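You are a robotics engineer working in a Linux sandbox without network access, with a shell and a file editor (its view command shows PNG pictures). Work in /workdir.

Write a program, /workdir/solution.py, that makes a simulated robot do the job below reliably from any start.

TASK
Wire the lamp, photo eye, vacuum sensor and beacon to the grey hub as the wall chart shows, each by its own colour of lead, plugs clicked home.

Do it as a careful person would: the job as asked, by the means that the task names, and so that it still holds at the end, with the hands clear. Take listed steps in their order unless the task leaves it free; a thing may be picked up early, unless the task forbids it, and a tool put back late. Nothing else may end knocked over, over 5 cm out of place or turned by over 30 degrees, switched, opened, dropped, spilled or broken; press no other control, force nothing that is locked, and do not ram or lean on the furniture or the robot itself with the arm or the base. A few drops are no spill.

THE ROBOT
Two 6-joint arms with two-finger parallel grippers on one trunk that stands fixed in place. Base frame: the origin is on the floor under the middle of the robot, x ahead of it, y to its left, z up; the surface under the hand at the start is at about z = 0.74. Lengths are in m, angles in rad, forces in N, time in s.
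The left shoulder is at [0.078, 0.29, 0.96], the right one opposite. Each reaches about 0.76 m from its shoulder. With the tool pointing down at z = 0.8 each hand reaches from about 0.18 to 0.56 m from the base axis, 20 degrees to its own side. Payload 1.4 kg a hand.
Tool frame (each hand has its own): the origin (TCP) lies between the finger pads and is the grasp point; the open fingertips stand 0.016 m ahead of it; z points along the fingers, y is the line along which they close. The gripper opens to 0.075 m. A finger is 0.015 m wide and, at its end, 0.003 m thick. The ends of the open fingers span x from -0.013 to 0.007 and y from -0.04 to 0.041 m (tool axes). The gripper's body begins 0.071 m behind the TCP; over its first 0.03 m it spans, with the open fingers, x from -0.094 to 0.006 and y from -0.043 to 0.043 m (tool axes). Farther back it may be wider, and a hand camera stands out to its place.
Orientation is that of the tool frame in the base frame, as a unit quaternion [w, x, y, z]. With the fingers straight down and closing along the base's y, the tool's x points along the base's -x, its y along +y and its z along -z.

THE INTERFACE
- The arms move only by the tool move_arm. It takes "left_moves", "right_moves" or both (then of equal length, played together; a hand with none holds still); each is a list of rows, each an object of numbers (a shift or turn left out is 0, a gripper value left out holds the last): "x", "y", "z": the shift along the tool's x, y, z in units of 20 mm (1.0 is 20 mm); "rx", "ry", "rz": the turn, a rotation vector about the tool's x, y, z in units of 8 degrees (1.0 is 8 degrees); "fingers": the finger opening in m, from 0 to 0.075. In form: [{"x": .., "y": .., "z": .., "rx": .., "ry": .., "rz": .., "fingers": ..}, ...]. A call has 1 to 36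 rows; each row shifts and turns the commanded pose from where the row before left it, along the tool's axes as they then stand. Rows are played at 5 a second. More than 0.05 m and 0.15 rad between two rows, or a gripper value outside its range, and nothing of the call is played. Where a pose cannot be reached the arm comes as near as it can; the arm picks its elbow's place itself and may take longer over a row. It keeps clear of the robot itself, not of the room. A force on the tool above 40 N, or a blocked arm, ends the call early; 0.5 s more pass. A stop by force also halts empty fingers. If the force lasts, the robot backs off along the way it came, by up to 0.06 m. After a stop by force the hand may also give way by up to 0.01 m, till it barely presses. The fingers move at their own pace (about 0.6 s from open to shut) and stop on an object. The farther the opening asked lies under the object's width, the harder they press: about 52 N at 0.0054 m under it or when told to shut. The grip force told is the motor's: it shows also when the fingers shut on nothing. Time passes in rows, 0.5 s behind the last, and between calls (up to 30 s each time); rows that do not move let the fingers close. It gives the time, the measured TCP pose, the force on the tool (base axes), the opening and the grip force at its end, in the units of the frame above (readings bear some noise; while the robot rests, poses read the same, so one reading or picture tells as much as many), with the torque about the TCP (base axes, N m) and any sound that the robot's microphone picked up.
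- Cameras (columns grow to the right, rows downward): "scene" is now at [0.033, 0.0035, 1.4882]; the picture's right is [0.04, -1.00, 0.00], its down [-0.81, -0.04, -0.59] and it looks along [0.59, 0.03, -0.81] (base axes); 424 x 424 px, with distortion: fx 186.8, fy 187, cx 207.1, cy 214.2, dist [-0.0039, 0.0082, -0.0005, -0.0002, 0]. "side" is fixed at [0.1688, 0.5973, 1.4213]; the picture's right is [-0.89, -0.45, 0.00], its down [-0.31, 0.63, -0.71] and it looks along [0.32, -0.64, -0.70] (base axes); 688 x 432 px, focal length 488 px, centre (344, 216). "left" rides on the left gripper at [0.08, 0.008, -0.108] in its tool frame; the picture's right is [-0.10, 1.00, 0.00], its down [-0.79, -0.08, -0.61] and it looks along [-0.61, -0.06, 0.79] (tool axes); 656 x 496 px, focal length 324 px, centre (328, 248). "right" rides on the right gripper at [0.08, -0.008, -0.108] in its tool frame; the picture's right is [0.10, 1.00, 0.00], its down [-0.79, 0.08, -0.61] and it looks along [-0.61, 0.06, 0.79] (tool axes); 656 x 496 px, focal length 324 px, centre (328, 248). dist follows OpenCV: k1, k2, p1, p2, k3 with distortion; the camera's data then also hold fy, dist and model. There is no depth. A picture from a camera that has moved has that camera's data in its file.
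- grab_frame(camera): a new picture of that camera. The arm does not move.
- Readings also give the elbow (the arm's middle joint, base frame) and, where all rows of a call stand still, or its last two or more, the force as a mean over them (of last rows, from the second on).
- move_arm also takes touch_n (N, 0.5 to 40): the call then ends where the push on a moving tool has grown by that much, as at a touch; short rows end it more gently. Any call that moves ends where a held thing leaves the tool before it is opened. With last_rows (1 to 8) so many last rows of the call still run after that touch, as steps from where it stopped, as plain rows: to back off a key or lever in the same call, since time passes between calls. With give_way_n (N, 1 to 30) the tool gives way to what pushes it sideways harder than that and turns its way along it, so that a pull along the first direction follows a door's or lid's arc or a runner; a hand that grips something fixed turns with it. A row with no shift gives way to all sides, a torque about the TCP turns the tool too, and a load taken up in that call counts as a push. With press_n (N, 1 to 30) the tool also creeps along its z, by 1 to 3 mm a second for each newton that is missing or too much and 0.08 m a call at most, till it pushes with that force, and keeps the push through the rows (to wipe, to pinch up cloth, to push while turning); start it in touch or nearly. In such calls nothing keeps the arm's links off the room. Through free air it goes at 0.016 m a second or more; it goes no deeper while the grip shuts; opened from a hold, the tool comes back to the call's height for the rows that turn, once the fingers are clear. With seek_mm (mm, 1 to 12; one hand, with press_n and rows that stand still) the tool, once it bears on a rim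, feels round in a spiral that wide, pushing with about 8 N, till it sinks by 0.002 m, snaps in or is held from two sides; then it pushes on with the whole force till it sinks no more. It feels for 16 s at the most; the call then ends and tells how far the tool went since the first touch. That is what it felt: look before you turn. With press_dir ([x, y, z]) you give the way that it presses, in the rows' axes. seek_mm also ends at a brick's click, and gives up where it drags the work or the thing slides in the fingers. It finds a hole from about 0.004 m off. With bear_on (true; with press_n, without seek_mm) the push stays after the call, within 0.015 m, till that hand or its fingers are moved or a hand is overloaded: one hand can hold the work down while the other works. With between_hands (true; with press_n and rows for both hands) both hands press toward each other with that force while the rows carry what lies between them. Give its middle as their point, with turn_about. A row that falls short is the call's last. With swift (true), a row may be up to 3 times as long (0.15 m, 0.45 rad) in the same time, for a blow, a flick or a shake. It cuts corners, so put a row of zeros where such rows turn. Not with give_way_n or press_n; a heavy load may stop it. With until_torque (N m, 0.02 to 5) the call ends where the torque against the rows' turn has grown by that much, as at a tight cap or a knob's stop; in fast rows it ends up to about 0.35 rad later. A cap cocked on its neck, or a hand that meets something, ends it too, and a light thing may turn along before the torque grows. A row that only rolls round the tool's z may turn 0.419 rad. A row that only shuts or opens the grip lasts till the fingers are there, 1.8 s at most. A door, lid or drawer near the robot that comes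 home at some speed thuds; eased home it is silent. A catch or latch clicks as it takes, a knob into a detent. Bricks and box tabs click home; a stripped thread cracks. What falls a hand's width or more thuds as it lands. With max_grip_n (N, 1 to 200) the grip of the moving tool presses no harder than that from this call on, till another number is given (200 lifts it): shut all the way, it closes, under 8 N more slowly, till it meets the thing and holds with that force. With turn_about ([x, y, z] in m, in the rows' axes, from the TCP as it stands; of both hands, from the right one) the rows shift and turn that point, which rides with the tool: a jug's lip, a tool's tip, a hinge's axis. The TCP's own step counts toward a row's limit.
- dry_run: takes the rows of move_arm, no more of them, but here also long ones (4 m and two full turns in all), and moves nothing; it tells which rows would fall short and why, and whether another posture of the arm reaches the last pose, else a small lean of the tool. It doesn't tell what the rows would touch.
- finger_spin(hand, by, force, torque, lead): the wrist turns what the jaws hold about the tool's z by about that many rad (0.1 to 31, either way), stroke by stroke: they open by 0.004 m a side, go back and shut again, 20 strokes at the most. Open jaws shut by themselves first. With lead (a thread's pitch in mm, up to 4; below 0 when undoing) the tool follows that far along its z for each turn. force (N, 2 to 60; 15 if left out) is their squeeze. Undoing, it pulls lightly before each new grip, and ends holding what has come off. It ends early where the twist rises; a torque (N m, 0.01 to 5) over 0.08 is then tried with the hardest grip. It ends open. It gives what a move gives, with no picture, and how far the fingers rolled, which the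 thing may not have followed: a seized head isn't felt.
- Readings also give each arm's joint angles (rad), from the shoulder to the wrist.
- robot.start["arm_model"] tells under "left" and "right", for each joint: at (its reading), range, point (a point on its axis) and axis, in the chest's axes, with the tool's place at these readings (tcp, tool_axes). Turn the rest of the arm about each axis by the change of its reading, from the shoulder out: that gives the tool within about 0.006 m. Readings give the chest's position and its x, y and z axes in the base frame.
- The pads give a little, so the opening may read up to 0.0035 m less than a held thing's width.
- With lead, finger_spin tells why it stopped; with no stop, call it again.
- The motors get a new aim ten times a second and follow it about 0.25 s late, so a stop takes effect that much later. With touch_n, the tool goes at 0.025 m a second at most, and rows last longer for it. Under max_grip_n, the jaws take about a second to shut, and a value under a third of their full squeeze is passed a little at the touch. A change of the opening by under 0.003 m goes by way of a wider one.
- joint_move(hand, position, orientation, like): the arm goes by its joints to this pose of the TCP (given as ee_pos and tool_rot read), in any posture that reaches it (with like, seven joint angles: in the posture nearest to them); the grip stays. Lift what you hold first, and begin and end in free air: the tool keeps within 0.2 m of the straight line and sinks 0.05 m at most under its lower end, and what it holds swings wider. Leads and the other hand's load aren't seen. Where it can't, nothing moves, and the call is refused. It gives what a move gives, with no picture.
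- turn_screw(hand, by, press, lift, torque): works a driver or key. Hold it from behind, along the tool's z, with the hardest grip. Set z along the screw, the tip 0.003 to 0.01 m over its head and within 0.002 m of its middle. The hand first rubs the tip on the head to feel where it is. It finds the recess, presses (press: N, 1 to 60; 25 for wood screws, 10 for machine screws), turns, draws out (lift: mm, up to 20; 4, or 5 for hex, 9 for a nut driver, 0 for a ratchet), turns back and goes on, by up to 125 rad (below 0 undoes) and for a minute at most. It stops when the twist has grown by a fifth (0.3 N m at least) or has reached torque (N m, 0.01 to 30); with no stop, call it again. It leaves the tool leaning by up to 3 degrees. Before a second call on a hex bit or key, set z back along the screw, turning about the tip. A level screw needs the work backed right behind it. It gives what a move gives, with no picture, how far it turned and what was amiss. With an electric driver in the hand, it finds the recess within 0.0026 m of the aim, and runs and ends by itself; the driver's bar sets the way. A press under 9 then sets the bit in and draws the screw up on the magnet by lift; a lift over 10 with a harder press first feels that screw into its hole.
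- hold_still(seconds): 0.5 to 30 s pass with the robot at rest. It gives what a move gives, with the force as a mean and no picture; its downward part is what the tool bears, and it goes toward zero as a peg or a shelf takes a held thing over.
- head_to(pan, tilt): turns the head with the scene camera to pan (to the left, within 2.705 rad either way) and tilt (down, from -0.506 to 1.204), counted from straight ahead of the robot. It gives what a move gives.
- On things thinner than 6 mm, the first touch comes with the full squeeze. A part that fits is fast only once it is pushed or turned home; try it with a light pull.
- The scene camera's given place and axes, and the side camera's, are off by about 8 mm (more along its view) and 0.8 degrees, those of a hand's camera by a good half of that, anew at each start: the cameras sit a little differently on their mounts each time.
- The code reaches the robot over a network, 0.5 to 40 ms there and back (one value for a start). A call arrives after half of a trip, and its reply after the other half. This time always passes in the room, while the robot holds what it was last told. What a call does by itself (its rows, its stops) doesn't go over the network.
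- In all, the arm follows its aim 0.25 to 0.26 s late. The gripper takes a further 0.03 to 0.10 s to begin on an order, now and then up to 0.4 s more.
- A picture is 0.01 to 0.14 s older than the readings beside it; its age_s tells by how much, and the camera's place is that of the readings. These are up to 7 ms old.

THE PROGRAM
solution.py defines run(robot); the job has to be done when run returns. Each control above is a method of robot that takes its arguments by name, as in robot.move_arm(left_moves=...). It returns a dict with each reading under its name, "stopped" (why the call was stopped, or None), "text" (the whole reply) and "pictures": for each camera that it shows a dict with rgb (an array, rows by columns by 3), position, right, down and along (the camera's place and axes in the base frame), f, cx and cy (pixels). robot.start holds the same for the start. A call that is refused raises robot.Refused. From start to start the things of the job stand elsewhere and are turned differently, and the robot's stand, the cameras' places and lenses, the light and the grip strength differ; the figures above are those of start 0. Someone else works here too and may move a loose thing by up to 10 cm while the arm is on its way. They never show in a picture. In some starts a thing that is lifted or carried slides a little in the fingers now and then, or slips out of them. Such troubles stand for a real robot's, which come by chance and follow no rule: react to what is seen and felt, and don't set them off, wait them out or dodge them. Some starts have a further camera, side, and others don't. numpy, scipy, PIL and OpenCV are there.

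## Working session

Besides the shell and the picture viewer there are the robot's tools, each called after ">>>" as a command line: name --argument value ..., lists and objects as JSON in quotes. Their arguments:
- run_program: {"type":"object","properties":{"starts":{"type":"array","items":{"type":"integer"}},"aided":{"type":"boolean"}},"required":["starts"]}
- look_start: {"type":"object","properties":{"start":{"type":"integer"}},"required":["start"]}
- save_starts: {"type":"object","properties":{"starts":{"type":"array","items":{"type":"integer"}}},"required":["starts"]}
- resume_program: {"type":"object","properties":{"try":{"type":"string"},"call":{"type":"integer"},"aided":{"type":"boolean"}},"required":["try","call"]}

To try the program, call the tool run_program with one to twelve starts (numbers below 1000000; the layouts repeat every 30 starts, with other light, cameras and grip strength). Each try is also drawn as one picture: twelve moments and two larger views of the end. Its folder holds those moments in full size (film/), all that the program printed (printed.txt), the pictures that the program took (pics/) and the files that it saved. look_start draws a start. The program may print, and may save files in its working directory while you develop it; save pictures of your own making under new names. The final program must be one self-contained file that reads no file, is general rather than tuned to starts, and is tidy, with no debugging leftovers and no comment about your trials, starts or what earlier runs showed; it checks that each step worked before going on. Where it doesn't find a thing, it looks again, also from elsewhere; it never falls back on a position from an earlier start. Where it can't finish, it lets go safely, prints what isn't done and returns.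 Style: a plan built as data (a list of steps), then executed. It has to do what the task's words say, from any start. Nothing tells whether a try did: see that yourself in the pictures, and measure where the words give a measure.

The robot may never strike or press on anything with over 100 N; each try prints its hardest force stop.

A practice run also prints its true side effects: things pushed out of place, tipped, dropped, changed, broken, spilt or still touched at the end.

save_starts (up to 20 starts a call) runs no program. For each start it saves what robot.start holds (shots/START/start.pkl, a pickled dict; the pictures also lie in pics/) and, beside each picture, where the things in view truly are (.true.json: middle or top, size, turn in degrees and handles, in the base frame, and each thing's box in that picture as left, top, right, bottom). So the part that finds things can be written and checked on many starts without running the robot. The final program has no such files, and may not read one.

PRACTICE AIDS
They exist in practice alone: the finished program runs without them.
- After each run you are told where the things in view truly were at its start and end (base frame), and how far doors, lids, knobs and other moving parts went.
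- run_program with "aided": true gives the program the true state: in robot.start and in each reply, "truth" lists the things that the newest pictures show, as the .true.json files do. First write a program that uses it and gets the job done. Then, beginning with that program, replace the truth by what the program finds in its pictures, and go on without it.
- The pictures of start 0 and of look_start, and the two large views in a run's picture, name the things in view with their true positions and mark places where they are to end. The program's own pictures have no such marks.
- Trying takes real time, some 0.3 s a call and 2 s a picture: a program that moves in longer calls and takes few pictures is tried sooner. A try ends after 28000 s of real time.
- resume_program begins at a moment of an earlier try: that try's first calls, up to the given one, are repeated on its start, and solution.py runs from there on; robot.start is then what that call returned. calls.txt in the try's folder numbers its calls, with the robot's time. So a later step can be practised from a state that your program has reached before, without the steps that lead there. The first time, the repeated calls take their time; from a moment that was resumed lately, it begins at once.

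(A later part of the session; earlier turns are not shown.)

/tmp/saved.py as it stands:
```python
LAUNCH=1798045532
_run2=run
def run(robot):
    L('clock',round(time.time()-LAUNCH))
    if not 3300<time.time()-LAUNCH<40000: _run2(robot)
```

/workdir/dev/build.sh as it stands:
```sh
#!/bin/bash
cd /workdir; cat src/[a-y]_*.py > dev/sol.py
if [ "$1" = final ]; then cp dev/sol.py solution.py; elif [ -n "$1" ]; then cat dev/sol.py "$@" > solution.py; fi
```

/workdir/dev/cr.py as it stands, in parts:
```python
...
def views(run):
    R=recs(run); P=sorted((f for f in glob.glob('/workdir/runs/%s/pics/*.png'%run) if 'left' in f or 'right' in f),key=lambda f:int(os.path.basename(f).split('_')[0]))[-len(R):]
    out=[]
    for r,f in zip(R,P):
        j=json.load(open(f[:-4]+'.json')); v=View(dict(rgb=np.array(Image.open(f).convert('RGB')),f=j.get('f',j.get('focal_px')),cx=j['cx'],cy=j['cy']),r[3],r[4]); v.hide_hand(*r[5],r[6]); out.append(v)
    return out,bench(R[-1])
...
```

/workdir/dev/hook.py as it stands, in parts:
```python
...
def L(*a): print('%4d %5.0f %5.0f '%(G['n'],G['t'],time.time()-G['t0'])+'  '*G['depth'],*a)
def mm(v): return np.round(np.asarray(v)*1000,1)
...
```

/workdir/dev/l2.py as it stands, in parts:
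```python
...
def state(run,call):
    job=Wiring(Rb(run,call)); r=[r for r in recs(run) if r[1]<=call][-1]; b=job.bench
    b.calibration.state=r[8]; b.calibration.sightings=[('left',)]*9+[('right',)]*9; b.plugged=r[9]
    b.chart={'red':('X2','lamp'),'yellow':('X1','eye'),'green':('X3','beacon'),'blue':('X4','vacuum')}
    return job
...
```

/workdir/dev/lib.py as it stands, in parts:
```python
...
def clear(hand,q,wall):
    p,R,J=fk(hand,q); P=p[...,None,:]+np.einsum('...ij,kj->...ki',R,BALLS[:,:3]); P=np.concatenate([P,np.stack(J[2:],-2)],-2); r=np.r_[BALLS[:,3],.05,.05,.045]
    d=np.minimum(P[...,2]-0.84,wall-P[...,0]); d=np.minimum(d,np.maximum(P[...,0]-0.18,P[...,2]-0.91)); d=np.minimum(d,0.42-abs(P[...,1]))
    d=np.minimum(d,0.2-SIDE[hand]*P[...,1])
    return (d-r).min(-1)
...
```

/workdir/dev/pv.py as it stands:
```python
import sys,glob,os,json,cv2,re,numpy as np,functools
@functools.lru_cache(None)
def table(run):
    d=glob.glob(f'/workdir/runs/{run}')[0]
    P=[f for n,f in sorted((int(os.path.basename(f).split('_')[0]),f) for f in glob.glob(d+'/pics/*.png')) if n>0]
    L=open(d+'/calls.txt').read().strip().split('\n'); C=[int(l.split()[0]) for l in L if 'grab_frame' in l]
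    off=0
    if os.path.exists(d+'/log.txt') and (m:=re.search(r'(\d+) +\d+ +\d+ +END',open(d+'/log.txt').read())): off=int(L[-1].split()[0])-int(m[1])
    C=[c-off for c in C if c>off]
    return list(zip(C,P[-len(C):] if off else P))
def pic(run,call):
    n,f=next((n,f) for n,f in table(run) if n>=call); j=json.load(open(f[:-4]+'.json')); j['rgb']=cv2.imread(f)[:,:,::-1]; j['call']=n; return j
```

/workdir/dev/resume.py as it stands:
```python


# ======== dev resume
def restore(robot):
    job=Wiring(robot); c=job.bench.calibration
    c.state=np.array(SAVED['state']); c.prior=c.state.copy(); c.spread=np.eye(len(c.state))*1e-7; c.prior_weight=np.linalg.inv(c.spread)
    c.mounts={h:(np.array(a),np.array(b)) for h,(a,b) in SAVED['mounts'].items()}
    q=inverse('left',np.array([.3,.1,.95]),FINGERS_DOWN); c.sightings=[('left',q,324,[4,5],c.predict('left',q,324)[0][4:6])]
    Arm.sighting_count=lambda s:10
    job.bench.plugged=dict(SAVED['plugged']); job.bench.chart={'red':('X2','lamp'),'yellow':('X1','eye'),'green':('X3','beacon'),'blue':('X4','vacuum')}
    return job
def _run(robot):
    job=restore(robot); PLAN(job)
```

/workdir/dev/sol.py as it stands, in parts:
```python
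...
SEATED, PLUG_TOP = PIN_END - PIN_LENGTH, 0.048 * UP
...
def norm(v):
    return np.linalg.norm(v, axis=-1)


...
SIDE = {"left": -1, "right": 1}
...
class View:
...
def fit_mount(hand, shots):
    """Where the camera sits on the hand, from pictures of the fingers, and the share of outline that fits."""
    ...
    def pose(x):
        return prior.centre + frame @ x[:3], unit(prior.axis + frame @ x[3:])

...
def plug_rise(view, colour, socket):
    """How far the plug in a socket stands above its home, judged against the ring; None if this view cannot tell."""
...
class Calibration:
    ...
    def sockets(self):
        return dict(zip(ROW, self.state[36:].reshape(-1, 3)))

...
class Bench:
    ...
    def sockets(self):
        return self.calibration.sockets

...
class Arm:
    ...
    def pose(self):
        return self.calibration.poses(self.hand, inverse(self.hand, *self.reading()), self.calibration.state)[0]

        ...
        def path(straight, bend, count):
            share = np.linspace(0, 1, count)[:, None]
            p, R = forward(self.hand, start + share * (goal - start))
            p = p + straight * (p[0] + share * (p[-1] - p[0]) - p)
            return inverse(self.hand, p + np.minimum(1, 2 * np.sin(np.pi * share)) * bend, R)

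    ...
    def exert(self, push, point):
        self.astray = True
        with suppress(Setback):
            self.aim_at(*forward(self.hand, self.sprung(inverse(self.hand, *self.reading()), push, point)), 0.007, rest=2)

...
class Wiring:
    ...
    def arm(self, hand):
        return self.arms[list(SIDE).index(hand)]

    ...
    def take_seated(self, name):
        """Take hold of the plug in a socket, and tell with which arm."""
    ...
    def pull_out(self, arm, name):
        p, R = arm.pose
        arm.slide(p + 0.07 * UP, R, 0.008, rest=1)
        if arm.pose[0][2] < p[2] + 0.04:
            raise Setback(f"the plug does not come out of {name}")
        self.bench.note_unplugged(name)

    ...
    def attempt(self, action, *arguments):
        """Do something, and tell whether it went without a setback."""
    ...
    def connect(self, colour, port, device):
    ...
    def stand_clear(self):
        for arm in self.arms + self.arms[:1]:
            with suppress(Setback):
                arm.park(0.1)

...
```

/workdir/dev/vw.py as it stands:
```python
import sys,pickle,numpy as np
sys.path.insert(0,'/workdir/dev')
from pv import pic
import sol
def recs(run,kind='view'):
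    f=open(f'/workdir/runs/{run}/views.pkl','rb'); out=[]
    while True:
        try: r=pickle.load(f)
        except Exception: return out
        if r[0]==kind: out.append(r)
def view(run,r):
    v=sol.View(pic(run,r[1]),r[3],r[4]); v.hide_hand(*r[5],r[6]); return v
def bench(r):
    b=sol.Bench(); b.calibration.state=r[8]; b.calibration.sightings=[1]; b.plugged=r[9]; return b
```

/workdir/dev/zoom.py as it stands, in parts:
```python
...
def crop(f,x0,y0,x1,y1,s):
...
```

View /tmp/m438.png

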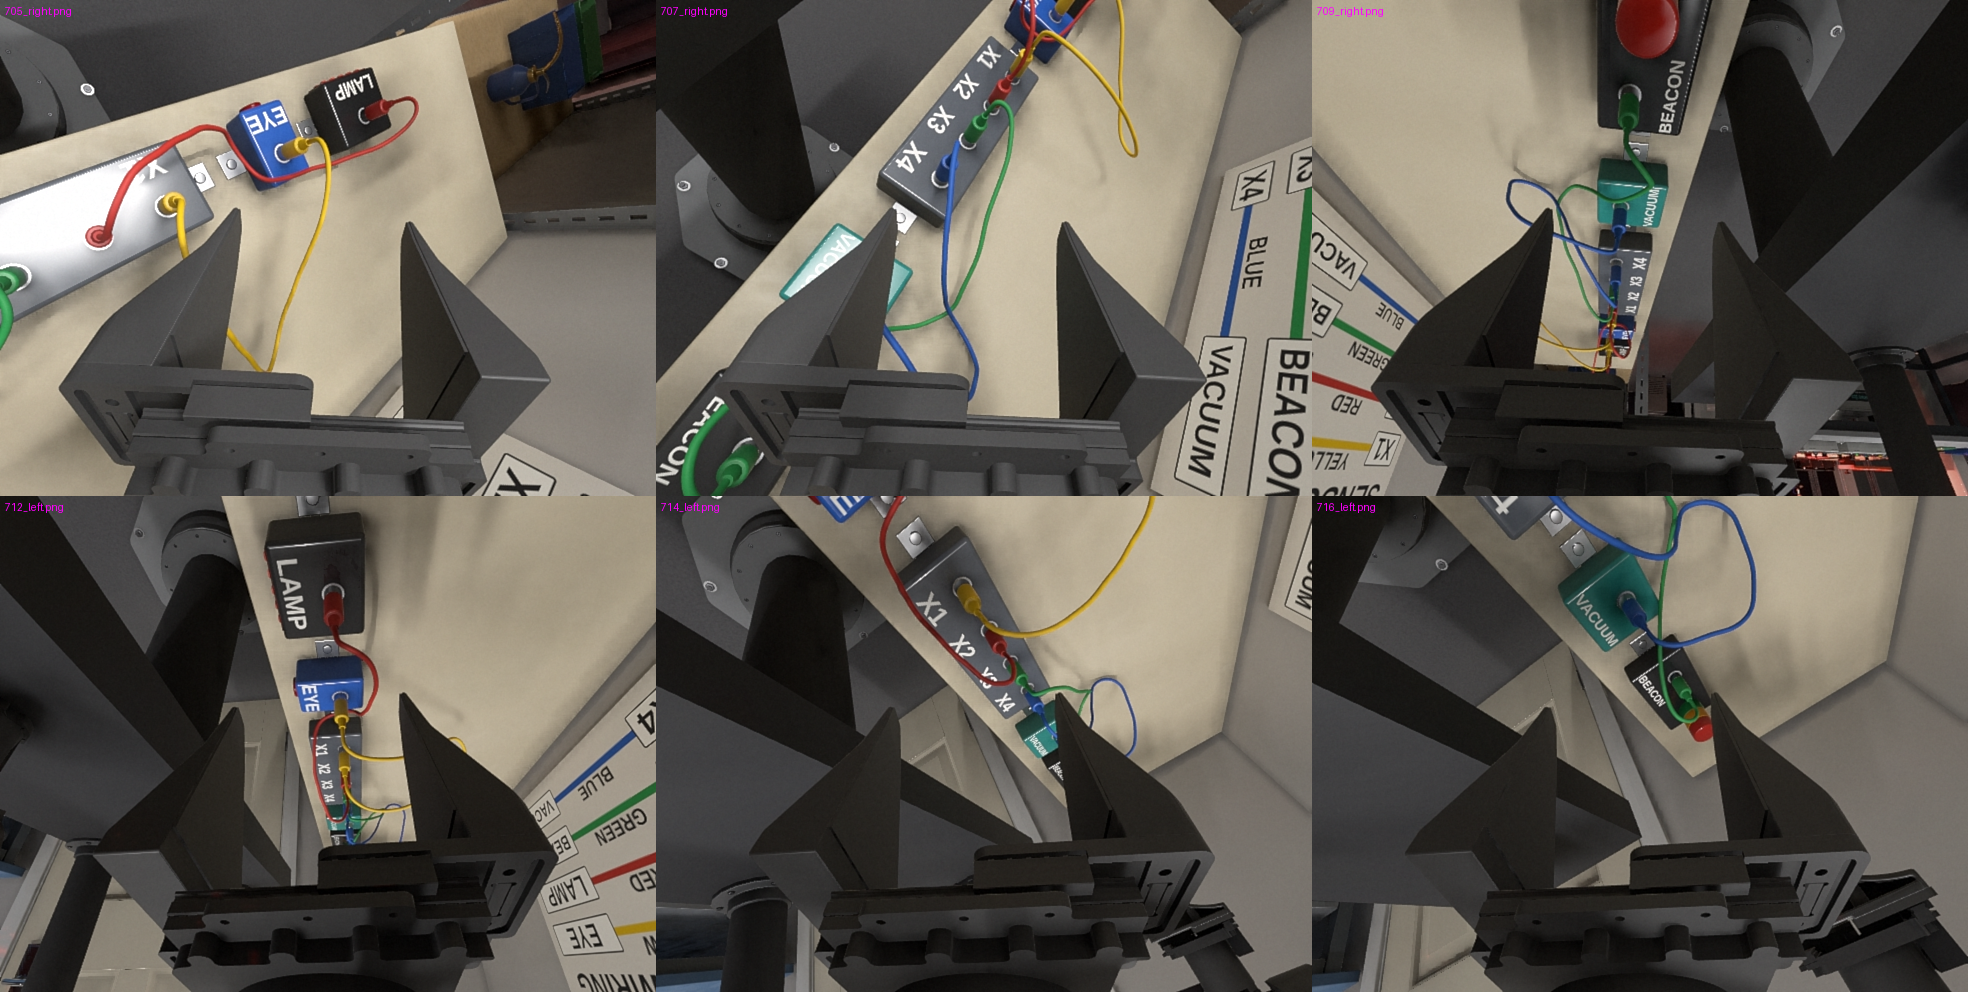

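View /tmp/m444.png

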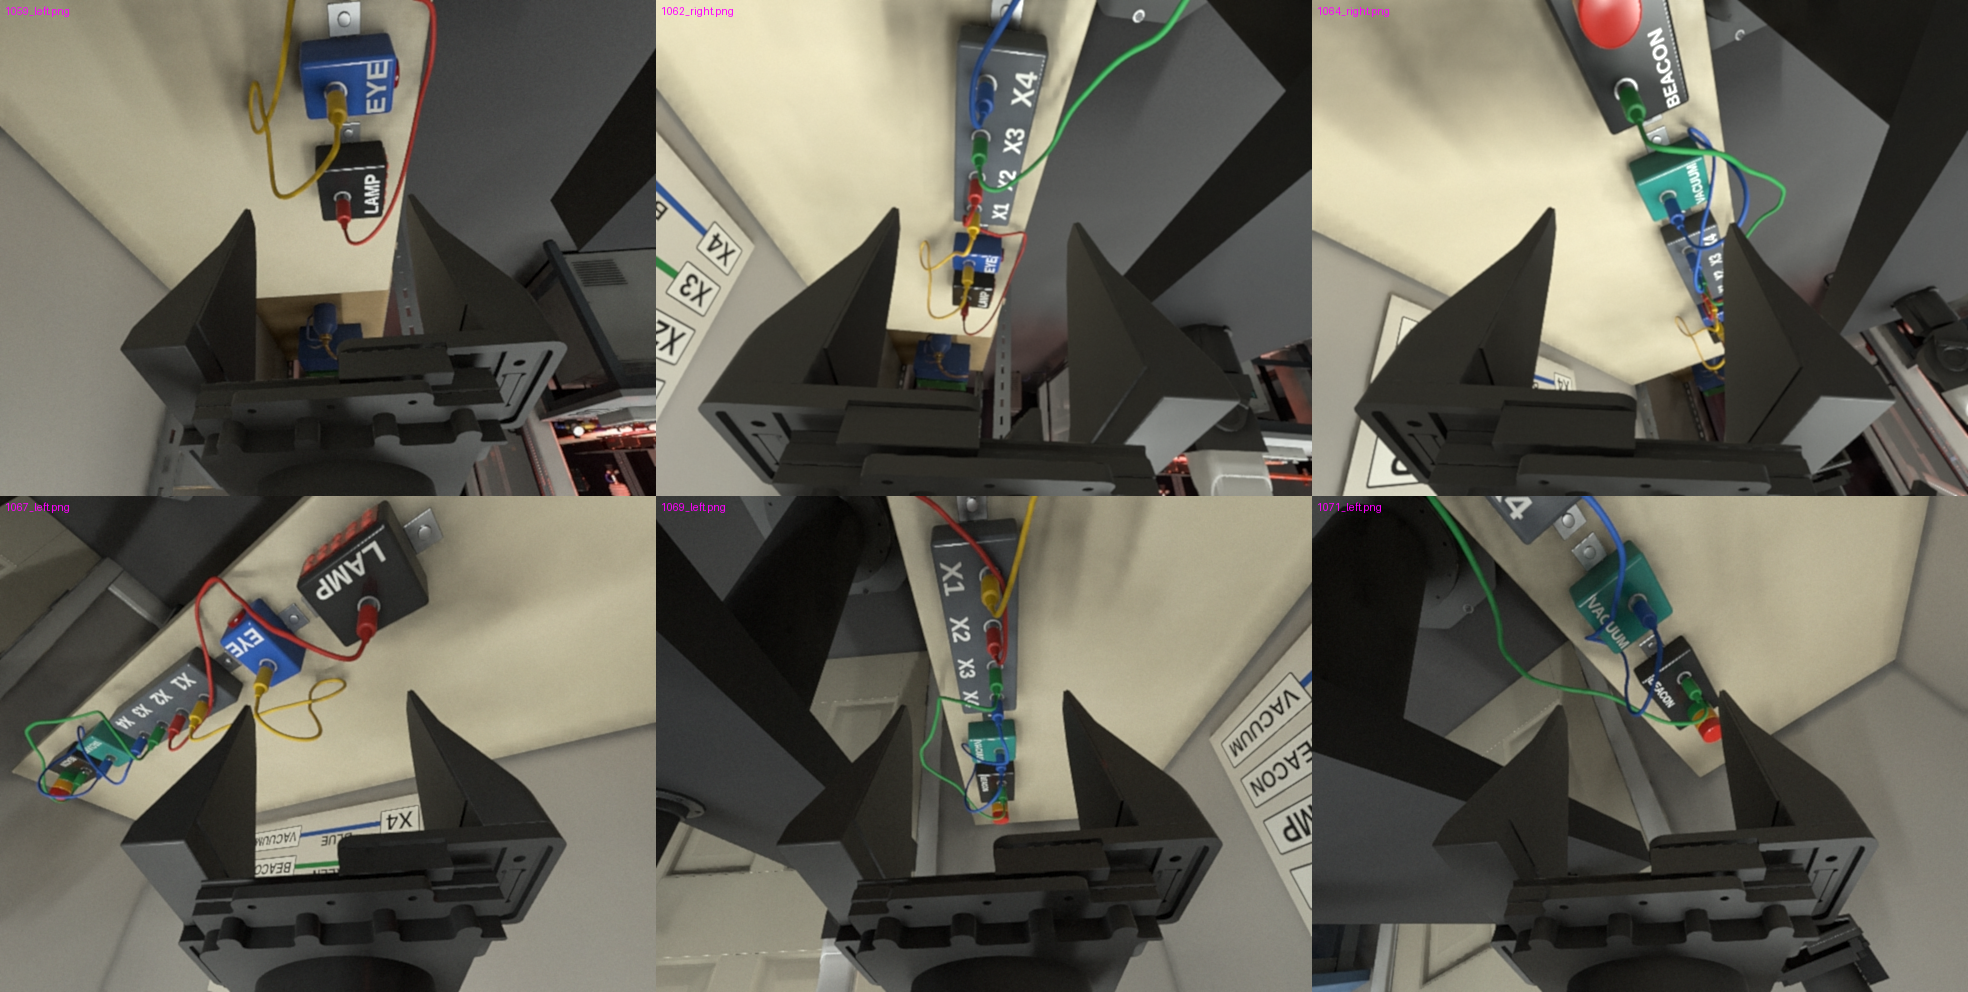

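```bash
cd /workdir/dev; cat > recal.py <<'E'
import sys,glob,os,json,cv2,types,pickle,numpy as np
import sol
from sol import *
run=sys.argv[1]
P=[f for n,f in sorted((int(os.path.basename(f).split('_')[0]),f) for f in glob.glob(f'/workdir/runs/{run}/pics/*.png')) if n>0]
def load(f): j=json.load(open(f[:-4]+'.json')); j['rgb']=cv2.imread(f)[:,:,::-1]; j['position']=np.array(j['position']); return j
pics=[(f.split('_')[-1][:-4],load(f),os.path.basename(f)) for f in P]
start={f'{h}_{k}':v for h in SIDE for k,v in dict(tool_rot=[0,0,1,0],ee_pos=[.3,0,.96],width=.075).items()}
job=Wiring(types.SimpleNamespace(start=start)); c=job.bench.calibration; skip=set(); last=0
for h in SIDE:
    i=next(i for i in range(len(pics)-2) if all(p[0]==h and norm(p[1]['position']-pics[i][1]['position'])<.004 for p in pics[i:i+3]))
    c.mounts[h],share=fit_mount(h,[(p[1],w) for p,w in zip(pics[i:i+3],(.012,.04,.075))]); skip|={i,i+1,i+2}; last=max(last,i+14); print(h,share)
def look(h,j): a=job.arm(h); a.picture=lambda:j; return a.look(learn=True)
for i,(h,j,n) in enumerate(pics[:last]):
    if i not in skip: look(h,j)
print(job.bench.hub,len(c.sightings))
plugged={'X2':'red','lamp':'red','X1':'yellow','eye':'yellow','X3':'green','beacon':'green','X4':'blue','vacuum':'blue'}; views=[]
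for h,j,n in pics[-6:]:
    v=look(h,j); views.append(v); print(n,{k:round(1000*r,1) for k,col in plugged.items() if (r:=plug_rise(v,col,c.sockets[k])) is not None})
pickle.dump(dict(state=c.state.tolist(),mounts={h:(a.tolist(),b.tolist()) for h,(a,b) in c.mounts.items()},plugged=plugged),open(f'/tmp/{run}.pkl','wb'))
E
(python3 recal.py 061_start438 > /tmp/a.txt 2>&1 & python3 recal.py 061_start444 > /tmp/b.txt 2>&1; wait); cat /tmp/a.txt /tmp/b.txt | sed 's/np.float64//g'
cd /workdir; python3 - <<'E'
import pickle
S={t:pickle.load(open(f'/tmp/061_start{s}.pkl','rb')) for t,s in ((0,438),(1,444))}
open('/tmp/saved.py','w').write('\nALL=%r\n'%S+'''
def pulltest(job,name):
    L('PULLTEST',name); arm=job.take_seated(name); z0=arm.pose[0][2]; collar=arm.held.centre+SEATED*arm.held.axis
    for f in (2,4,6,8,10,13,16,20):
        arm.exert(-f,collar); L('   pull',f,'risen',mm(arm.pose[0][2]-z0),'heard',dict(job.bench.heard))
        if job.bench.heard['pop'] or arm.pose[0][2]-z0>.03: break
    job.bench.heard.clear()
    job.pull_out(arm,name); job.connect(arm.held.colour,*job.bench.chart[arm.held.colour]); job.bench.heard.clear()
def _run(robot):
    global SAVED
    k=int(robot.start['time']>1200); SAVED=ALL[k]; job=restore(robot); name=('X4','X1')[k]
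    for _ in range(2):
        any(job.attempt(pulltest,job,name) for _ in range(2))
    job.stand_clear()
''')
E
dev/build.sh dev/hook.py dev/resume.py /tmp/saved.py; python3 -c "import ast;ast.parse(open('/workdir/solution.py').read())"
```

```text
left 0.6846846846846847
right 0.6891891891891891
[0.31775757 0.01508457 0.77204452] 20
705_right.png {'eye': (-0.0)}
707_right.png {'X2': (-0.6), 'X3': (-0.6), 'X4': (-0.5)}
709_right.png {'beacon': (-0.3), 'vacuum': (-0.6)}
712_left.png {'lamp': (-0.5), 'eye': (-0.6)}
714_left.png {'X2': (-0.7), 'X1': (-0.9), 'X3': (-0.6)}
716_left.png {'vacuum': (0.8)}
left 0.8378378378378378
right 0.7747747747747747
[0.37685771 0.11434413 0.77202258] 20
1059_left.png {'eye': (-1.2)}
1062_right.png {'X2': (0.3), 'X3': (-0.9), 'X4': (-0.8)}
1064_right.png {'beacon': (-0.6), 'vacuum': (0.5)}
1067_left.png {'lamp': (-1.1), 'eye': (-1.0)}
1069_left.png {'X2': (-0.8), 'X1': (-0.6)}
1071_left.png {'vacuum': (-1.2)}
```

>>> resume_program --try "061_start438" --call 664 --aided true

```text
start 438: the program ran to its end; ended at 1026 s after 76 calls; force stops 0; side effects: none; picture: runs/062_start438/film.png
truly, at the start (base frame, m): yellow lead middle [0.439, -0.177, 0.742]; yellow plug middle [0.434, -0.042, 0.747], turned -6.0 degrees; yellow plug middle [0.393, -0.05, 0.747], turned -91.0 degrees; red lead middle [0.387, 0.237, 0.742]; red plug middle [0.416, 0.105, 0.747], turned 163.0 degrees; red plug middle [0.374, 0.103, 0.747], turned 21.0 degrees; green lead middle [0.554, 0.201, 0.742]; green plug middle [0.511, 0.074, 0.747], turned 145.0 degrees; green plug middle [0.474, 0.093, 0.747], turned -5.0 degrees; blue lead middle [0.519, -0.211, 0.742]; blue plug middle [0.555, -0.081, 0.747], turned -20.0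 degrees; blue plug middle [0.513, -0.076, 0.747], turned -176.0 degrees
truly, at the end (base frame, m): yellow lead middle [0.399, 0.122, 0.828]; yellow plug middle [0.325, 0.206, 0.796], turned 80.0 degrees; yellow plug middle [0.325, 0.095, 0.789], turned 118.0 degrees; red lead middle [0.323, 0.178, 0.822]; red plug middle [0.324, 0.045, 0.788], turned -161.0 degrees; red plug middle [0.325, 0.32, 0.796], turned -117.0 degrees; green lead middle [0.339, -0.158, 0.796]; green plug middle [0.325, -0.288, 0.786], turned 111.0 degrees; green plug middle [0.326, -0.006, 0.789], turned -110.0 degrees; blue lead middle [0.37, -0.152, 0.81]; blue plug middle [0.325, -0.055, 0.788], turned -44.0 degrees; blue plug middle [0.325, -0.171, 0.793], turned 98.0 degrees
```

```bash
cd /workdir; d=$(ls -d runs/062* | tail -1); echo $d; cut -c1-190 $d/log.txt | head -90; cd dev; python3 - $d <<'E'
import sys
from vw import *
for r in recs(sys.argv[1][5:]): print(r[1],[{k:v for k,v in t.items() if k not in('name','box')} for t in r[7] if t['name']=='blue plug' and t['centre'][1]>-.1])
E
```

```text
runs/062_start438
   0     0  1057  PULLTEST X4
   4   946  1063  fit share 0.82 moved [-0.8 -0.1 -1.6] err [-8. -5.  0.] tilt 1/2 
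   9   951  1070  grip right w 12.9 F [-0.1  0.3  3.1] at [ 0.316 -0.059  0.806] z [ 0.    0.01 -1.  ]
  10   953  1073  exert 2.0 F [-2.5 -1.  -5.5] pin [1.7 0.2 1.1] tilt 0.6
  10   953  1073     pull 2 risen 0.8 heard {}
  11   954  1076  exert 4.0 F [-1.8 -0.5 -7.2] pin [2.  0.3 1.5] tilt 0.8
  11   954  1076     pull 4 risen 1.2 heard {}
  12   955  1078  exert 6.0 F [-1.8 -0.3 -8. ] pin [2.4 0.3 2.2] tilt 1.0
  12   955  1078     pull 6 risen 1.9 heard {}
  13   956  1081  exert 8.0 F [-2.4 -1.1 -9.2] pin [ 2.6 -0.   4.1] tilt 1.3
  13   956  1081     pull 8 risen 3.7 heard {}
  14   957  1083  exert 10.0 F [-1.6  0.1 -9.8] pin [ 2.7 -0.   5. ] tilt 1.5
  14   957  1083     pull 10 risen 4.6 heard {}
  15   959  1085  TEXT ['heard: pop']
  15   959  1086  exert 13.0 F [-0.1 -0.  -1.2] pin [24.2 11.1 34.4] tilt 5.2
  15   959  1086     pull 13 risen 33.9 heard {'pop': 1}
  16   961  1090  > connect blue X4 vacuum
  16   961  1090    > seat right X4 .
  17   962  1091      anchor right lag 4.6 moved [-0.9 -0.1 -0.4] 
  21   965  1098      fit share 0.63 moved [ 0.1 -2.3  0.3] err [-8. -5.  1.] tilt 1/2 
  21   965  1098      fit share 0.63 moved [-0.2 -0.9  1.3] err [-8. -4. -1.] tilt 2/2 SLID
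  21   965  1098      held right a 0.2 s -1.8 off -2.6 w 12.6
  23   966  1100      fit share 0.63 moved [ 0.1 -2.6  1.1] err [-9. -4.  1.] tilt 0/1 
  23   966  1100      fit share 0.58 moved [-0.  -1.7  1.3] err [-9. -4. -0.] tilt 2/1 SLID
  23   966  1100      held right a 0.4 s -1.1 off -3.0 w 12.6
  29   972  1108      exert -11.0 F [ 0.4 -0.1  7.6] pin [-0.8 -1.   6. ] tilt 0.1
  30   974  1111      TEXT ['heard: snap']
  30   974  1111      exert -20.0 F [ 0.6  1.1 15.5] pin [-1.6 -0.9 -1.4] tilt 0.4
  31   976  1114      exert 0.0 F [-0.6 -0.7  0.7] pin [ 0.8 -1.3  0.7] tilt 0.2
  31   976  1114      > let_go right
  34   980  1117  PULLTEST X4
  35   980  1117  anchor right lag 7.9 moved [0.3 0.8 0.2] 
  38   983  1119  fit share 0.82 moved [ 0.6 -1.8  0.7] err [-8. -6.  5.] tilt 0/1 
  41   987  1124  grip right w 13.3 F [-0.5 -0.4  1.6] at [ 0.319 -0.064  0.807] z [ 0. -0. -1.]
  42   988  1127  exert 2.0 F [-0.5 -0.3 -2.1] pin [ 2.4 -2.3  2.1] tilt 0.2
  42   988  1127     pull 2 risen 0.5 heard {}
  43   989  1130  exert 4.0 F [-0.2 -0.3 -4.4] pin [ 2.7 -2.6  2.5] tilt 0.3
  43   989  1130     pull 4 risen 0.9 heard {}
  44   990  1132  exert 6.0 F [-1.  -0.6 -6. ] pin [ 2.6 -2.6  2.8] tilt 0.3
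  44   990  1132     pull 6 risen 1.2 heard {}
  45   991  1135  exert 8.0 F [-0.5 -0.8 -7.7] pin [ 3.1 -2.8  3.1] tilt 0.3
  45   991  1135     pull 8 risen 1.5 heard {}
  46   992  1137  exert 10.0 F [ 0.7  0.3 -7.3] pin [ 3.6 -2.6  3.5] tilt 0.3
  46   992  1137     pull 10 risen 1.8 heard {}
  47   994  1141  exert 13.0 F [-0.7 -0.8 -9.9] pin [ 4.1 -2.9  4.8] tilt 0.3
  47   994  1141     pull 13 risen 3.1 heard {}
  48   995  1144  TEXT ['heard: pop']
  48   995  1144  exert 16.0 F [-0.5 -0.6 -2. ] pin [15.7  3.2 28.9] tilt 3.3
  48   995  1144     pull 16 risen 27.1 heard {'pop': 1}
  49   997  1150  > connect blue X4 vacuum
  49   997  1150    > seat right X4 .
  50   998  1152      anchor right lag 17.0 moved [ 0.   3.7 -1. ] 
  54  1002  1161      fit share 0.44 moved [0.2 0.4 0.7] err [-6. -6.  3.] tilt 2/1 
  54  1002  1161      fit share 0.47 moved [ 0.4  0.1 -0.1] err [-6. -6.  4.] tilt 3/1 SLID
  54  1002  1161      held right a -0.1 s -1.9 off 1.0 w 13.1
  56  1003  1165      fit share 0.50 moved [0.3 0.5 0.3] err [-8. -4.  3.] tilt 2/2 
  56  1003  1165      fit share 0.60 moved [0.6 0.4 1. ] err [-8. -5.  6.] tilt 11/2 SLID
  56  1003  1165      held right a -0.1 s -1.9 off 1.0 w 13.1
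  59  1005  1171      fit share 0.50 moved [0.4 0.6 0.3] err [-7. -6.  3.] tilt 1/0 
  59  1005  1171      fit share 0.67 moved [ 0.4 -0.1 -1.4] err [-7. -7.  4.] tilt 1/0 SLID
  59  1005  1171      held right a -0.1 s -1.9 off 1.0 w 13.1
  68  1012  1189      exert -11.0 F [0.3 0.2 8.2] pin [-0.2 -1.7  5.9] tilt 0.3
  69  1014  1194      TEXT ['heard: snap']
  69  1014  1194      exert -20.0 F [ 0.7  0.4 16.1] pin [-1.  -2.3 -0.6] tilt 0.6
  70  1016  1199      exert 0.0 F [0.2 0.1 1.4] pin [ 1.2 -2.4  1.7] tilt 0.5
  70  1016  1199      > let_go right
  75  1022  1207  anchor right lag 7.8 moved [ 0.5 -0.2  0.2] 
  76  1026  1209  END [] {'X2': 'red', 'lamp': 'red', 'X1': 'yellow', 'eye': 'yellow', 'X3': 'green', 'beacon': 'green', 'vacuum': 'blue', 'X4': 'blue'}
  76  1026  1209  cal [ 0.2 -0.7  0.5 -0.3 -2.2  0.7] [ 0.09  0.04  0.7   1.2  -0.69] [-0.2 -0.1 -1.5] [ 0.3 -0.2 -0. ] hub [0.3176 0.0154 0.7722] [1, 1, 1, 1, 1, 1]
  76  1026  1209  cal [-1.3 -0.6  0.4  2.1 -1.  -0.7] [ 0.1   0.03  0.57  1.21 -0.3 ] [ 0.2  0.4 -0.8] [-0.11 -0.34 -0.01] hub [0.3176 0.0154 0.7722] [1, 1, 1, 1, 1, 1]
  76  1026  1209  [[   5.1    3.3    1.3    0.5   -0.5   -1.2   -3.1   -5.3]
 [ 299.1  184.8   74.9   25.   -25.   -74.9 -189.5 -306.9]
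 [   7.9    7.7   -0.1   -0.     0.     0.     4.1   -1.6]]
4 [{'centre': [0.324, -0.055, 0.79], 'size': [0.014, 0.014, 0.052], 'yaw': -47.0, 'tilt': 2, 'foot_top_z': [0.764, 0.816]}]
21 [{'centre': [0.327, -0.056, 0.822], 'size': [0.014, 0.014, 0.052], 'yaw': -47.0, 'tilt': 2, 'foot_top_z': [0.796, 0.848]}]
23 [{'centre': [0.325, -0.056, 0.808], 'size': [0.014, 0.014, 0.052], 'yaw': -47.0, 'tilt': 1, 'foot_top_z': [0.782, 0.834]}]
38 [{'centre': [0.325, -0.055, 0.788], 'size': [0.014, 0.014, 0.052], 'yaw': -47.0, 'tilt': 1, 'foot_top_z': [0.762, 0.814]}]
54 [{'centre': [0.319, -0.056, 0.82], 'size': [0.014, 0.014, 0.052], 'yaw': -44.0, 'tilt': 1, 'foot_top_z': [0.794, 0.845]}]
56 [{'centre': [0.307, -0.059, 0.811], 'size': [0.014, 0.014, 0.052], 'yaw': -44.0, 'tilt': 2, 'foot_top_z': [0.785, 0.837]}]
59 [{'centre': [0.323, -0.051, 0.806], 'size': [0.014, 0.014, 0.052], 'yaw': -44.0, 'tilt': 0, 'foot_top_z': [0.78, 0.832]}]
```

>>> resume_program --try "061_start444" --call 1013 --aided true

```text
start 444: the program ran to its end; ended at 1535 s after 121 calls; force stops 0; side effects: none; picture: runs/063_start444/film.png
truly, at the start (base frame, m): yellow lead middle [0.435, -0.109, 0.742]; yellow plug middle [0.48, 0.014, 0.747], turned -28.0 degrees; yellow plug middle [0.441, 0.028, 0.747], turned -71.0 degrees; red lead middle [0.437, 0.248, 0.742]; red plug middle [0.476, 0.122, 0.747], turned -176.0 degrees; red plug middle [0.436, 0.111, 0.747], turned 22.0 degrees; green lead middle [0.592, 0.324, 0.742]; green plug middle [0.612, 0.19, 0.747], turned 172.0 degrees; green plug middle [0.57, 0.191, 0.747], turned 22.0 degrees; blue lead middle [0.605, -0.063, 0.742]; blue plug middle [0.594, 0.071, 0.747], turned 1.0 degrees; blue plug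 middle [0.553, 0.062, 0.747], turned -156.0 degrees
truly, at the end (base frame, m): yellow lead middle [0.419, 0.271, 0.792]; yellow plug middle [0.375, 0.305, 0.796], turned -161.0 degrees; yellow plug middle [0.374, 0.195, 0.789], turned 173.0 degrees; red lead middle [0.343, 0.286, 0.792]; red plug middle [0.375, 0.42, 0.796], turned 60.0 degrees; red plug middle [0.375, 0.145, 0.788], turned -170.0 degrees; green lead middle [0.318, -0.035, 0.812]; green plug middle [0.375, -0.188, 0.786], turned -117.0 degrees; green plug middle [0.375, 0.095, 0.788], turned -3.0 degrees; blue lead middle [0.346, -0.064, 0.81]; blue plug middle [0.375, -0.07, 0.792], turned -33.0 degrees; blue plug middle [0.375, 0.045, 0.788], turned 162.0 degrees
```

```bash
cd /workdir; cp final_v17.py solution.py; diff <(cat src/[a-y]_*.py) solution.py && echo "same as src"; cmp solution.py runs/061_start434/solution.py && echo "same as run 061"; wc -l solution.py; python3 -c "import ast;ast.parse(open('solution.py').read());print('parses')"; ls runs | tail -20
```

```text
same as src
same as run 061
2101 solution.py
parses
060_start428
060_start429
060_start430
060_start431
060_start432
060_start433
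061_start434
061_start435
061_start436
061_start437
061_start438
061_start439
061_start440
061_start441
061_start442
061_start443
061_start444
061_start445
062_start438
063_start444
```

```bash
cd /workdir; ls runs/063_start444; grep -E "PULLTEST|pull |setback|TEXT" runs/063_start444/log.txt | cut -c1-260 | head -80; echo ----; cat runs/063_start444/printed.txt | head -40
```

```text
calls.txt
d0004_fit.jpg
d0021_fit.jpg
d0023_fit.jpg
d0052_fit.jpg
d0070_fit.jpg
d0089_fit.jpg
d0105_fit.jpg
d0107_fit.jpg
film
film.png
log.txt
pics
printed.txt
settle.txt
solution.py
views.pkl
wrench.txt
   0     0  1442  PULLTEST X1
  10  1395  1462     pull 2 risen 0.5 heard {}
  11  1396  1465     pull 4 risen 0.8 heard {}
  12  1397  1468     pull 6 risen 1.1 heard {}
  13  1398  1471     pull 8 risen 1.4 heard {}
  14  1399  1473     pull 10 risen 1.9 heard {}
  15  1400  1476  TEXT ['heard: pop']
  15  1400  1476     pull 13 risen 20.4 heard {'pop': 1}
  80  1489  1728      TEXT ['heard: snap']
  85  1496  1748  PULLTEST X1
  93  1504  1762     pull 2 risen 0.4 heard {}
  94  1505  1765     pull 4 risen 0.8 heard {}
  95  1506  1768     pull 6 risen 0.8 heard {}
  96  1507  1772     pull 8 risen 1.0 heard {}
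  97  1508  1775     pull 10 risen 1.2 heard {}
  98  1509  1779     pull 13 risen 2.1 heard {}
  99  1510  1783  TEXT ['heard: pop']
  99  1510  1783     pull 16 risen 25.1 heard {'pop': 1}
 114  1525  1823      TEXT ['heard: snap']
----
```

View /workdir/runs/061_start445/film.png

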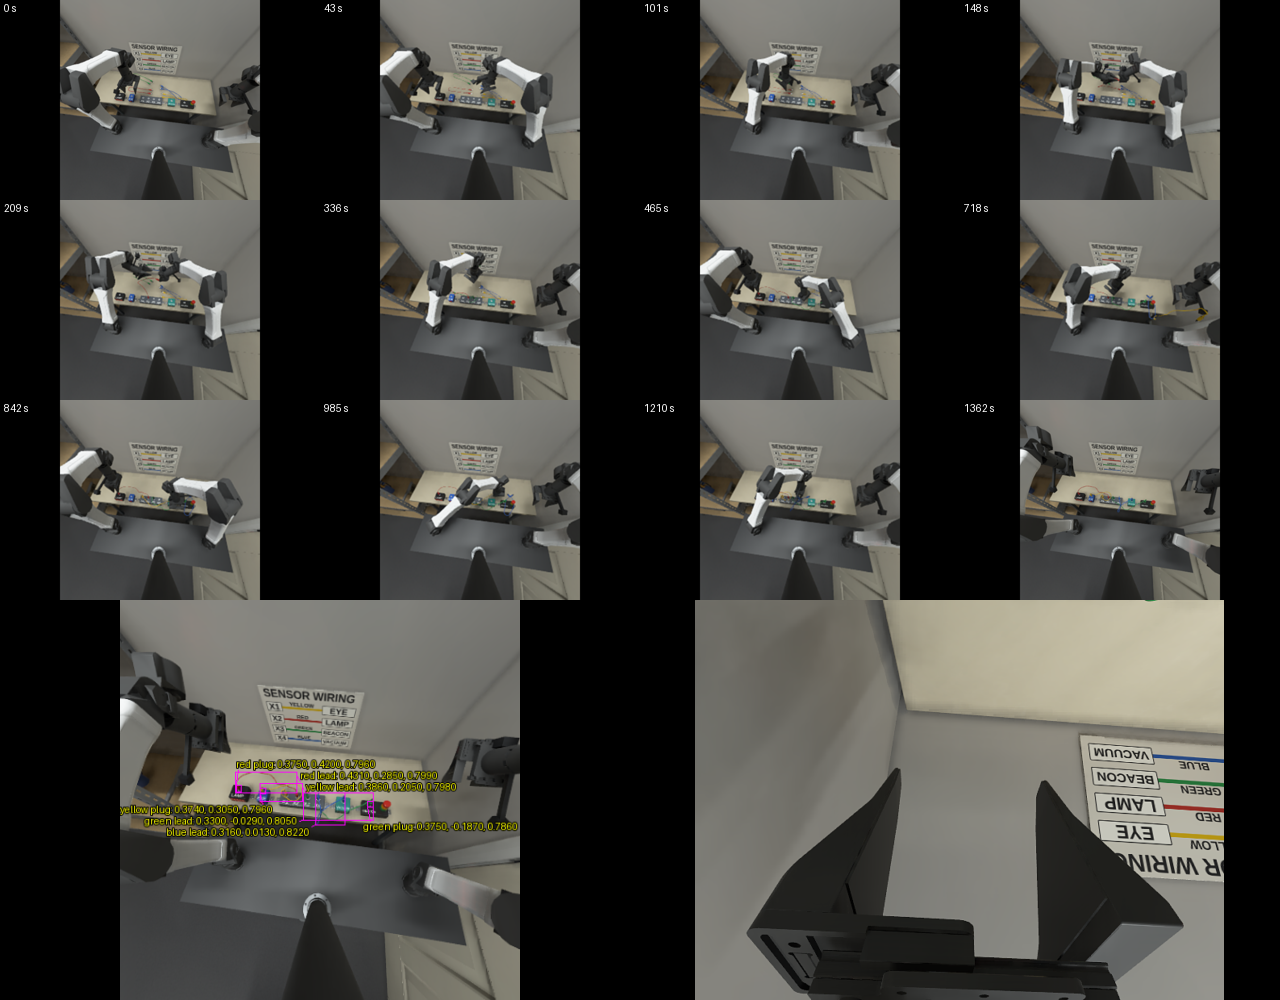

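```bash
cd /workdir; echo "--- file access / debugging leftovers:"; grep -nE "open\(|pickle|imwrite|imread|np\.load|np\.save|truth|PULLTEST|DEV|TODO|import os|import sys" solution.py; echo "--- trial talk:"; grep -niE "#.*(trial|start [0-9]|earlier run|run [0-9])" solution.py; echo "--- imports:"; grep -nE "^(import|from) " solution.py; echo "--- prints:"; grep -n "print(" solution.py; echo "--- printed in batch 061:"; for d in runs/061_start*; do echo "== $d"; cat $d/printed.txt | cut -c1-170; done; echo; tail -120 solution.py
```

```text
--- file access / debugging leftovers:
763:    def in_the_open(self, view, places):
773:        return places[self.in_the_open(view, places)]
1431:PORTS, DEVICES = ("X1", "X2", "X3", "X4"), ("lamp", "eye", "vacuum", "beacon")
1514:                                  for end, words in enumerate((PORTS, DEVICES)))
1548:        for way, names in itertools.product((1, -1), (DEVICES[:2], PORTS, DEVICES[2:])):
1655:        pieces = [Plug(colour, places[k], directions[k]) for k in np.flatnonzero(bench.in_the_open(view, places))]
--- trial talk:
--- imports:
6:import itertools
7:import re
8:from collections import Counter
9:from contextlib import suppress
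10:from dataclasses import dataclass, field
12:import cv2
13:import numpy as np
14:from scipy import ndimage
15:from scipy.spatial.transform import Rotation
--- prints:
1983:        print("not done: a lead may still touch the robot")
2024:            print(f"setback: {setback}")
2063:                    print(f"not done: the plug in {name} may be loose")
2096:        print(f"not finished: {setback}")
2099:        print(f"not done: the {colour} lead is not plugged into {name}")
2101:        print("not done: a plug may have come loose since the last check")
--- printed in batch 061:
== runs/061_start434
== runs/061_start435
setback: the yellow plug is no longer where it was
setback: the right hand is held back
setback: the right hand is held back
setback: the right hand is held back
setback: the blue plug is no longer where it was
== runs/061_start436
setback: the left hand is held back
setback: the fingers did not close on the blue plug alone
== runs/061_start437
setback: the yellow plug is no longer where it was
== runs/061_start438
setback: the left hand is held back
setback: the left hand is held back
setback: the fingers did not close on the blue plug alone
setback: the right arm cannot go on
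== runs/061_start439
setback: the plug does not click home in eye
== runs/061_start440
setback: the right arm cannot go on
setback: the yellow plug is no longer where it was
== runs/061_start441
== runs/061_start442
setback: the red plug is no longer where it was
setback: the red plug is no longer where it was
setback: the red plug is no longer where it was
== runs/061_start443
== runs/061_start444
setback: the fingers have come down on something
setback: the fingers have come down on something
setback: the left hand is held back
setback: the left hand is held back
setback: the plug does not click home in X1
setback: the left hand is held back
setback: the left hand is held back
setback: the fingers have come down on something
setback: the right hand is held back
setback: the fingers have come down on something
setback: the right hand is held back
setback: the fingers have come down on something
setback: the left hand is held back
setback: the left hand is held back
setback: the blue plug is no longer where it was
== runs/061_start445
setback: the left hand is held back
setback: the fingers did not close on the yellow plug alone
setback: the yellow plug is no longer where it was
setback: the yellow lead offers no hold
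setback: the yellow lead offers no hold
setback: the plug has left X1
setback: the left camera does not make out the offered plug
setback: the left camera does not make out the offered plug
setback: the left camera does not make out the offered plug
setback: stopped in row 1 (left hand): the force on the tool passed its limit at 40 N (the readings are from after the stop); the commanded pose is now the measured one

                    self.attempt(*remedy)
        print("not done: a lead may still touch the robot")

    # ---- one lead after the other

    def advance(self, colour, sockets):
        """Do the next thing that brings a plug of this colour nearer to one of the sockets."""
        arm = self.holder
        if arm is None:
            stuck = len(sockets) == 1 and (self.arms[0].setbacks == 4 or len(self.tried) > MOST_GRASPS)
            return self.hang_out(self.bench.partner(*sockets)) if stuck else self.pick(colour, sockets)
        if arm.width < 0.001:
            return self.let_go(arm)
        if arm.width > GRIP_RANGE[0] and arm.setbacks < 3:
            if held_along(arm.held) < 0.008 and arm.held.axis[2] > 0.5:
                options = {name: seating_pose(arm, arm.held, name) for name in sockets}
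                name = min(options, key=lambda n: options[n][0] + sockets[n])
                if np.isfinite(options[name][0]):
                    return self.seat(arm, name, options[name][1])
            if passing := plan_passing(arm, sockets):
                return self.pass_over(arm, *passing)
        return self.put_down(arm, sockets) if arm.setbacks < 6 else self.let_go(arm)

    def recover(self):
        """Bring hands that a setback has left among the things up into the clear."""
        for arm in self.arms:
            arm.setbacks += 1
            p, R = arm.pose
            with suppress(Setback):
                if arm.held and self.bench.plugged_distance(p + R @ arm.held.centre) < 0:
                    arm.held = None
                if arm.held and p[2] < OVER_LEADS - 0.01:
                    arm.slide(p + (OVER_LEADS - p[2]) * UP, R)
                elif not arm.held and (p[2] < TRAVEL_FLOOR + 0.025 or arm.width < GRIP_RANGE[1]):
                    self.let_go(arm)

    def attempt(self, action, *arguments):
        """Do something, and tell whether it went without a setback."""
        self.disturbed = True
        try:
            action(*arguments)
        except Setback as setback:
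            print(f"setback: {setback}")
            self.recover()
            return False
        for arm in self.arms:
            arm.setbacks = 0
        return True

    def reluctance(self, colour, port, device):
        """The cost of beginning with either socket. If cramped, the first is the one on the side of the lead's bend."""
        bench = self.bench
        if not bench.cramped or self.holder or colour in bench.plugged.values():
            return {port: 0, device: 0.8}
        bend = -sum(plug.axis[1] for plug in [plug for plug in bench.lying if plug.colour == colour] or self.search(colour))
        return dict(zip(sorted((port, device), key=lambda name: -bend * bench.sockets[name][1]), (0, 5)))

    def connect(self, colour, port, device):
        reluctance = self.reluctance(colour, port, device)
        for _ in range(MOST_STEPS):
            sockets = {name: extra for name, extra in reluctance.items() if name not in self.bench.plugged}
            if not sockets or self.arms[0].setbacks > MOST_SETBACKS or self.arms[0].reply["time"] > MOST_SECONDS:
                break
            self.unchecked = True
            self.attempt(self.advance, colour, sockets)
        if self.holder:
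            self.attempt(self.put_down, self.holder, {port: 0})
        if self.holder:
            self.attempt(self.let_go, self.holder)
        for arm in self.arms:
            arm.setbacks = 0

    def secure(self, always):
        """Check the seated plugs, if one was heard to pop or in any case. A loose one may still stand in its socket."""
        bench = self.bench
        rises = self.inspect() if always or "pop" in bench.heard else {}
        pops = bench.heard.pop("pop", 0)
        for name in sorted(rises, key=rises.get, reverse=True):
            if rises[name] > LOOSE_RISE or pops > 0:
                del bench.heard["snap"]
                if not any(name not in bench.plugged or self.attempt(self.press_again, name) for _ in range(3)):
                    print(f"not done: the plug in {name} may be loose")
                pops -= bench.heard["snap"]

    def plan_wiring(self):
        """The steps that are still to do. Tall loops come last, as they hang over the table; else the nearest lead is first.

        Moving one lead can tug at the others, so all plugs are inspected after the last such move.
        """
        def rank(colour):
            places = [plug.centre[0] for plug in self.bench.lying if plug.colour == colour]
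            return self.bench.narrow(self.bench.chart[colour][0]), min(places, default=np.inf)

        colours = sorted(dict(self.missing()), key=rank)
        steps = [step for colour in colours for step in (("connect", colour, *self.bench.chart[colour]), ("secure", False))]
        return steps + [("tidy",), ("secure", bool(steps) or self.unchecked), ("tidy",), ("secure", False)]

    def stand_clear(self):
        for arm in self.arms + self.arms[:1]:
            with suppress(Setback):
                arm.park(0.1)

    def execute(self, plan):
        for name, *arguments in plan:
            getattr(self, name)(*arguments)


def run(robot):
    job = Wiring(robot)
    try:
        job.execute(SURVEY_PLAN)
        for _ in range(MOST_ROUNDS):
            job.execute(job.plan_wiring())
    except Setback as setback:
        print(f"not finished: {setback}")
    job.stand_clear()
    for colour, name in job.missing():
        print(f"not done: the {colour} lead is not plugged into {name}")
    if job.unchecked or "pop" in job.bench.heard:
        print("not done: a plug may have come loose since the last check")
```

```bash
cd /workdir; ls runs/061_start445/film; python3 - <<'E'
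import glob
from PIL import Image
fs=sorted(glob.glob('runs/061_start445/film/*.png'))
print(fs)
ims=[Image.open(f).convert('RGB') for f in fs[6:9]]
out=Image.new('RGB',(1100,3*460))
for k,im in enumerate(ims):
    w,h=im.size
    out.paste(im.crop((int(w*.2),int(h*.33),w,int(h*.665))).resize((1100,460),Image.LANCZOS),(0,460*k))
out.save('/tmp/f445.png')
E
grep -n -iE "beacon" solution.py | head; cmp solution.py runs/061_start445/solution.py && echo "solution.py is the tested version"
```

```text
00_0s.png
01_43s.png
02_101s.png
03_148s.png
04_209s.png
05_336s.png
06_465s.png
07_718s.png
08_842s.png
09_985s.png
10_1210s.png
11_1362s.png
['runs/061_start445/film/00_0s.png', 'runs/061_start445/film/01_43s.png', 'runs/061_start445/film/02_101s.png', 'runs/061_start445/film/03_148s.png', 'runs/061_start445/film/04_209s.png', 'runs/061_start445/film/05_336s.png', 'runs/061_start445/film/06_465s.png', 'runs/061_start445/film/07_718s.png', 'runs/061_start445/film/08_842s.png', 'runs/061_start445/film/09_985s.png', 'runs/061_start445/film/10_1210s.png', 'runs/061_start445/film/11_1362s.png']
1:"""Wire the lamp, photo eye, vacuum sensor and beacon to the hub as the wall chart shows.
586:       "X3": (-0.025, 0.0325), "X4": (-0.075, 0.0325), "vacuum": (-0.19, 0.0365), "beacon": (-0.307, 0.0305)}
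589:            "beacon": (0.086, 0.036)}
737:        left = unit((self.sockets["lamp"] - self.sockets["beacon"]) * [1, 1, 0])
745:        foot = self.sockets["beacon"] + TOWER
1431:PORTS, DEVICES = ("X1", "X2", "X3", "X4"), ("lamp", "eye", "vacuum", "beacon")
solution.py is the tested version
```

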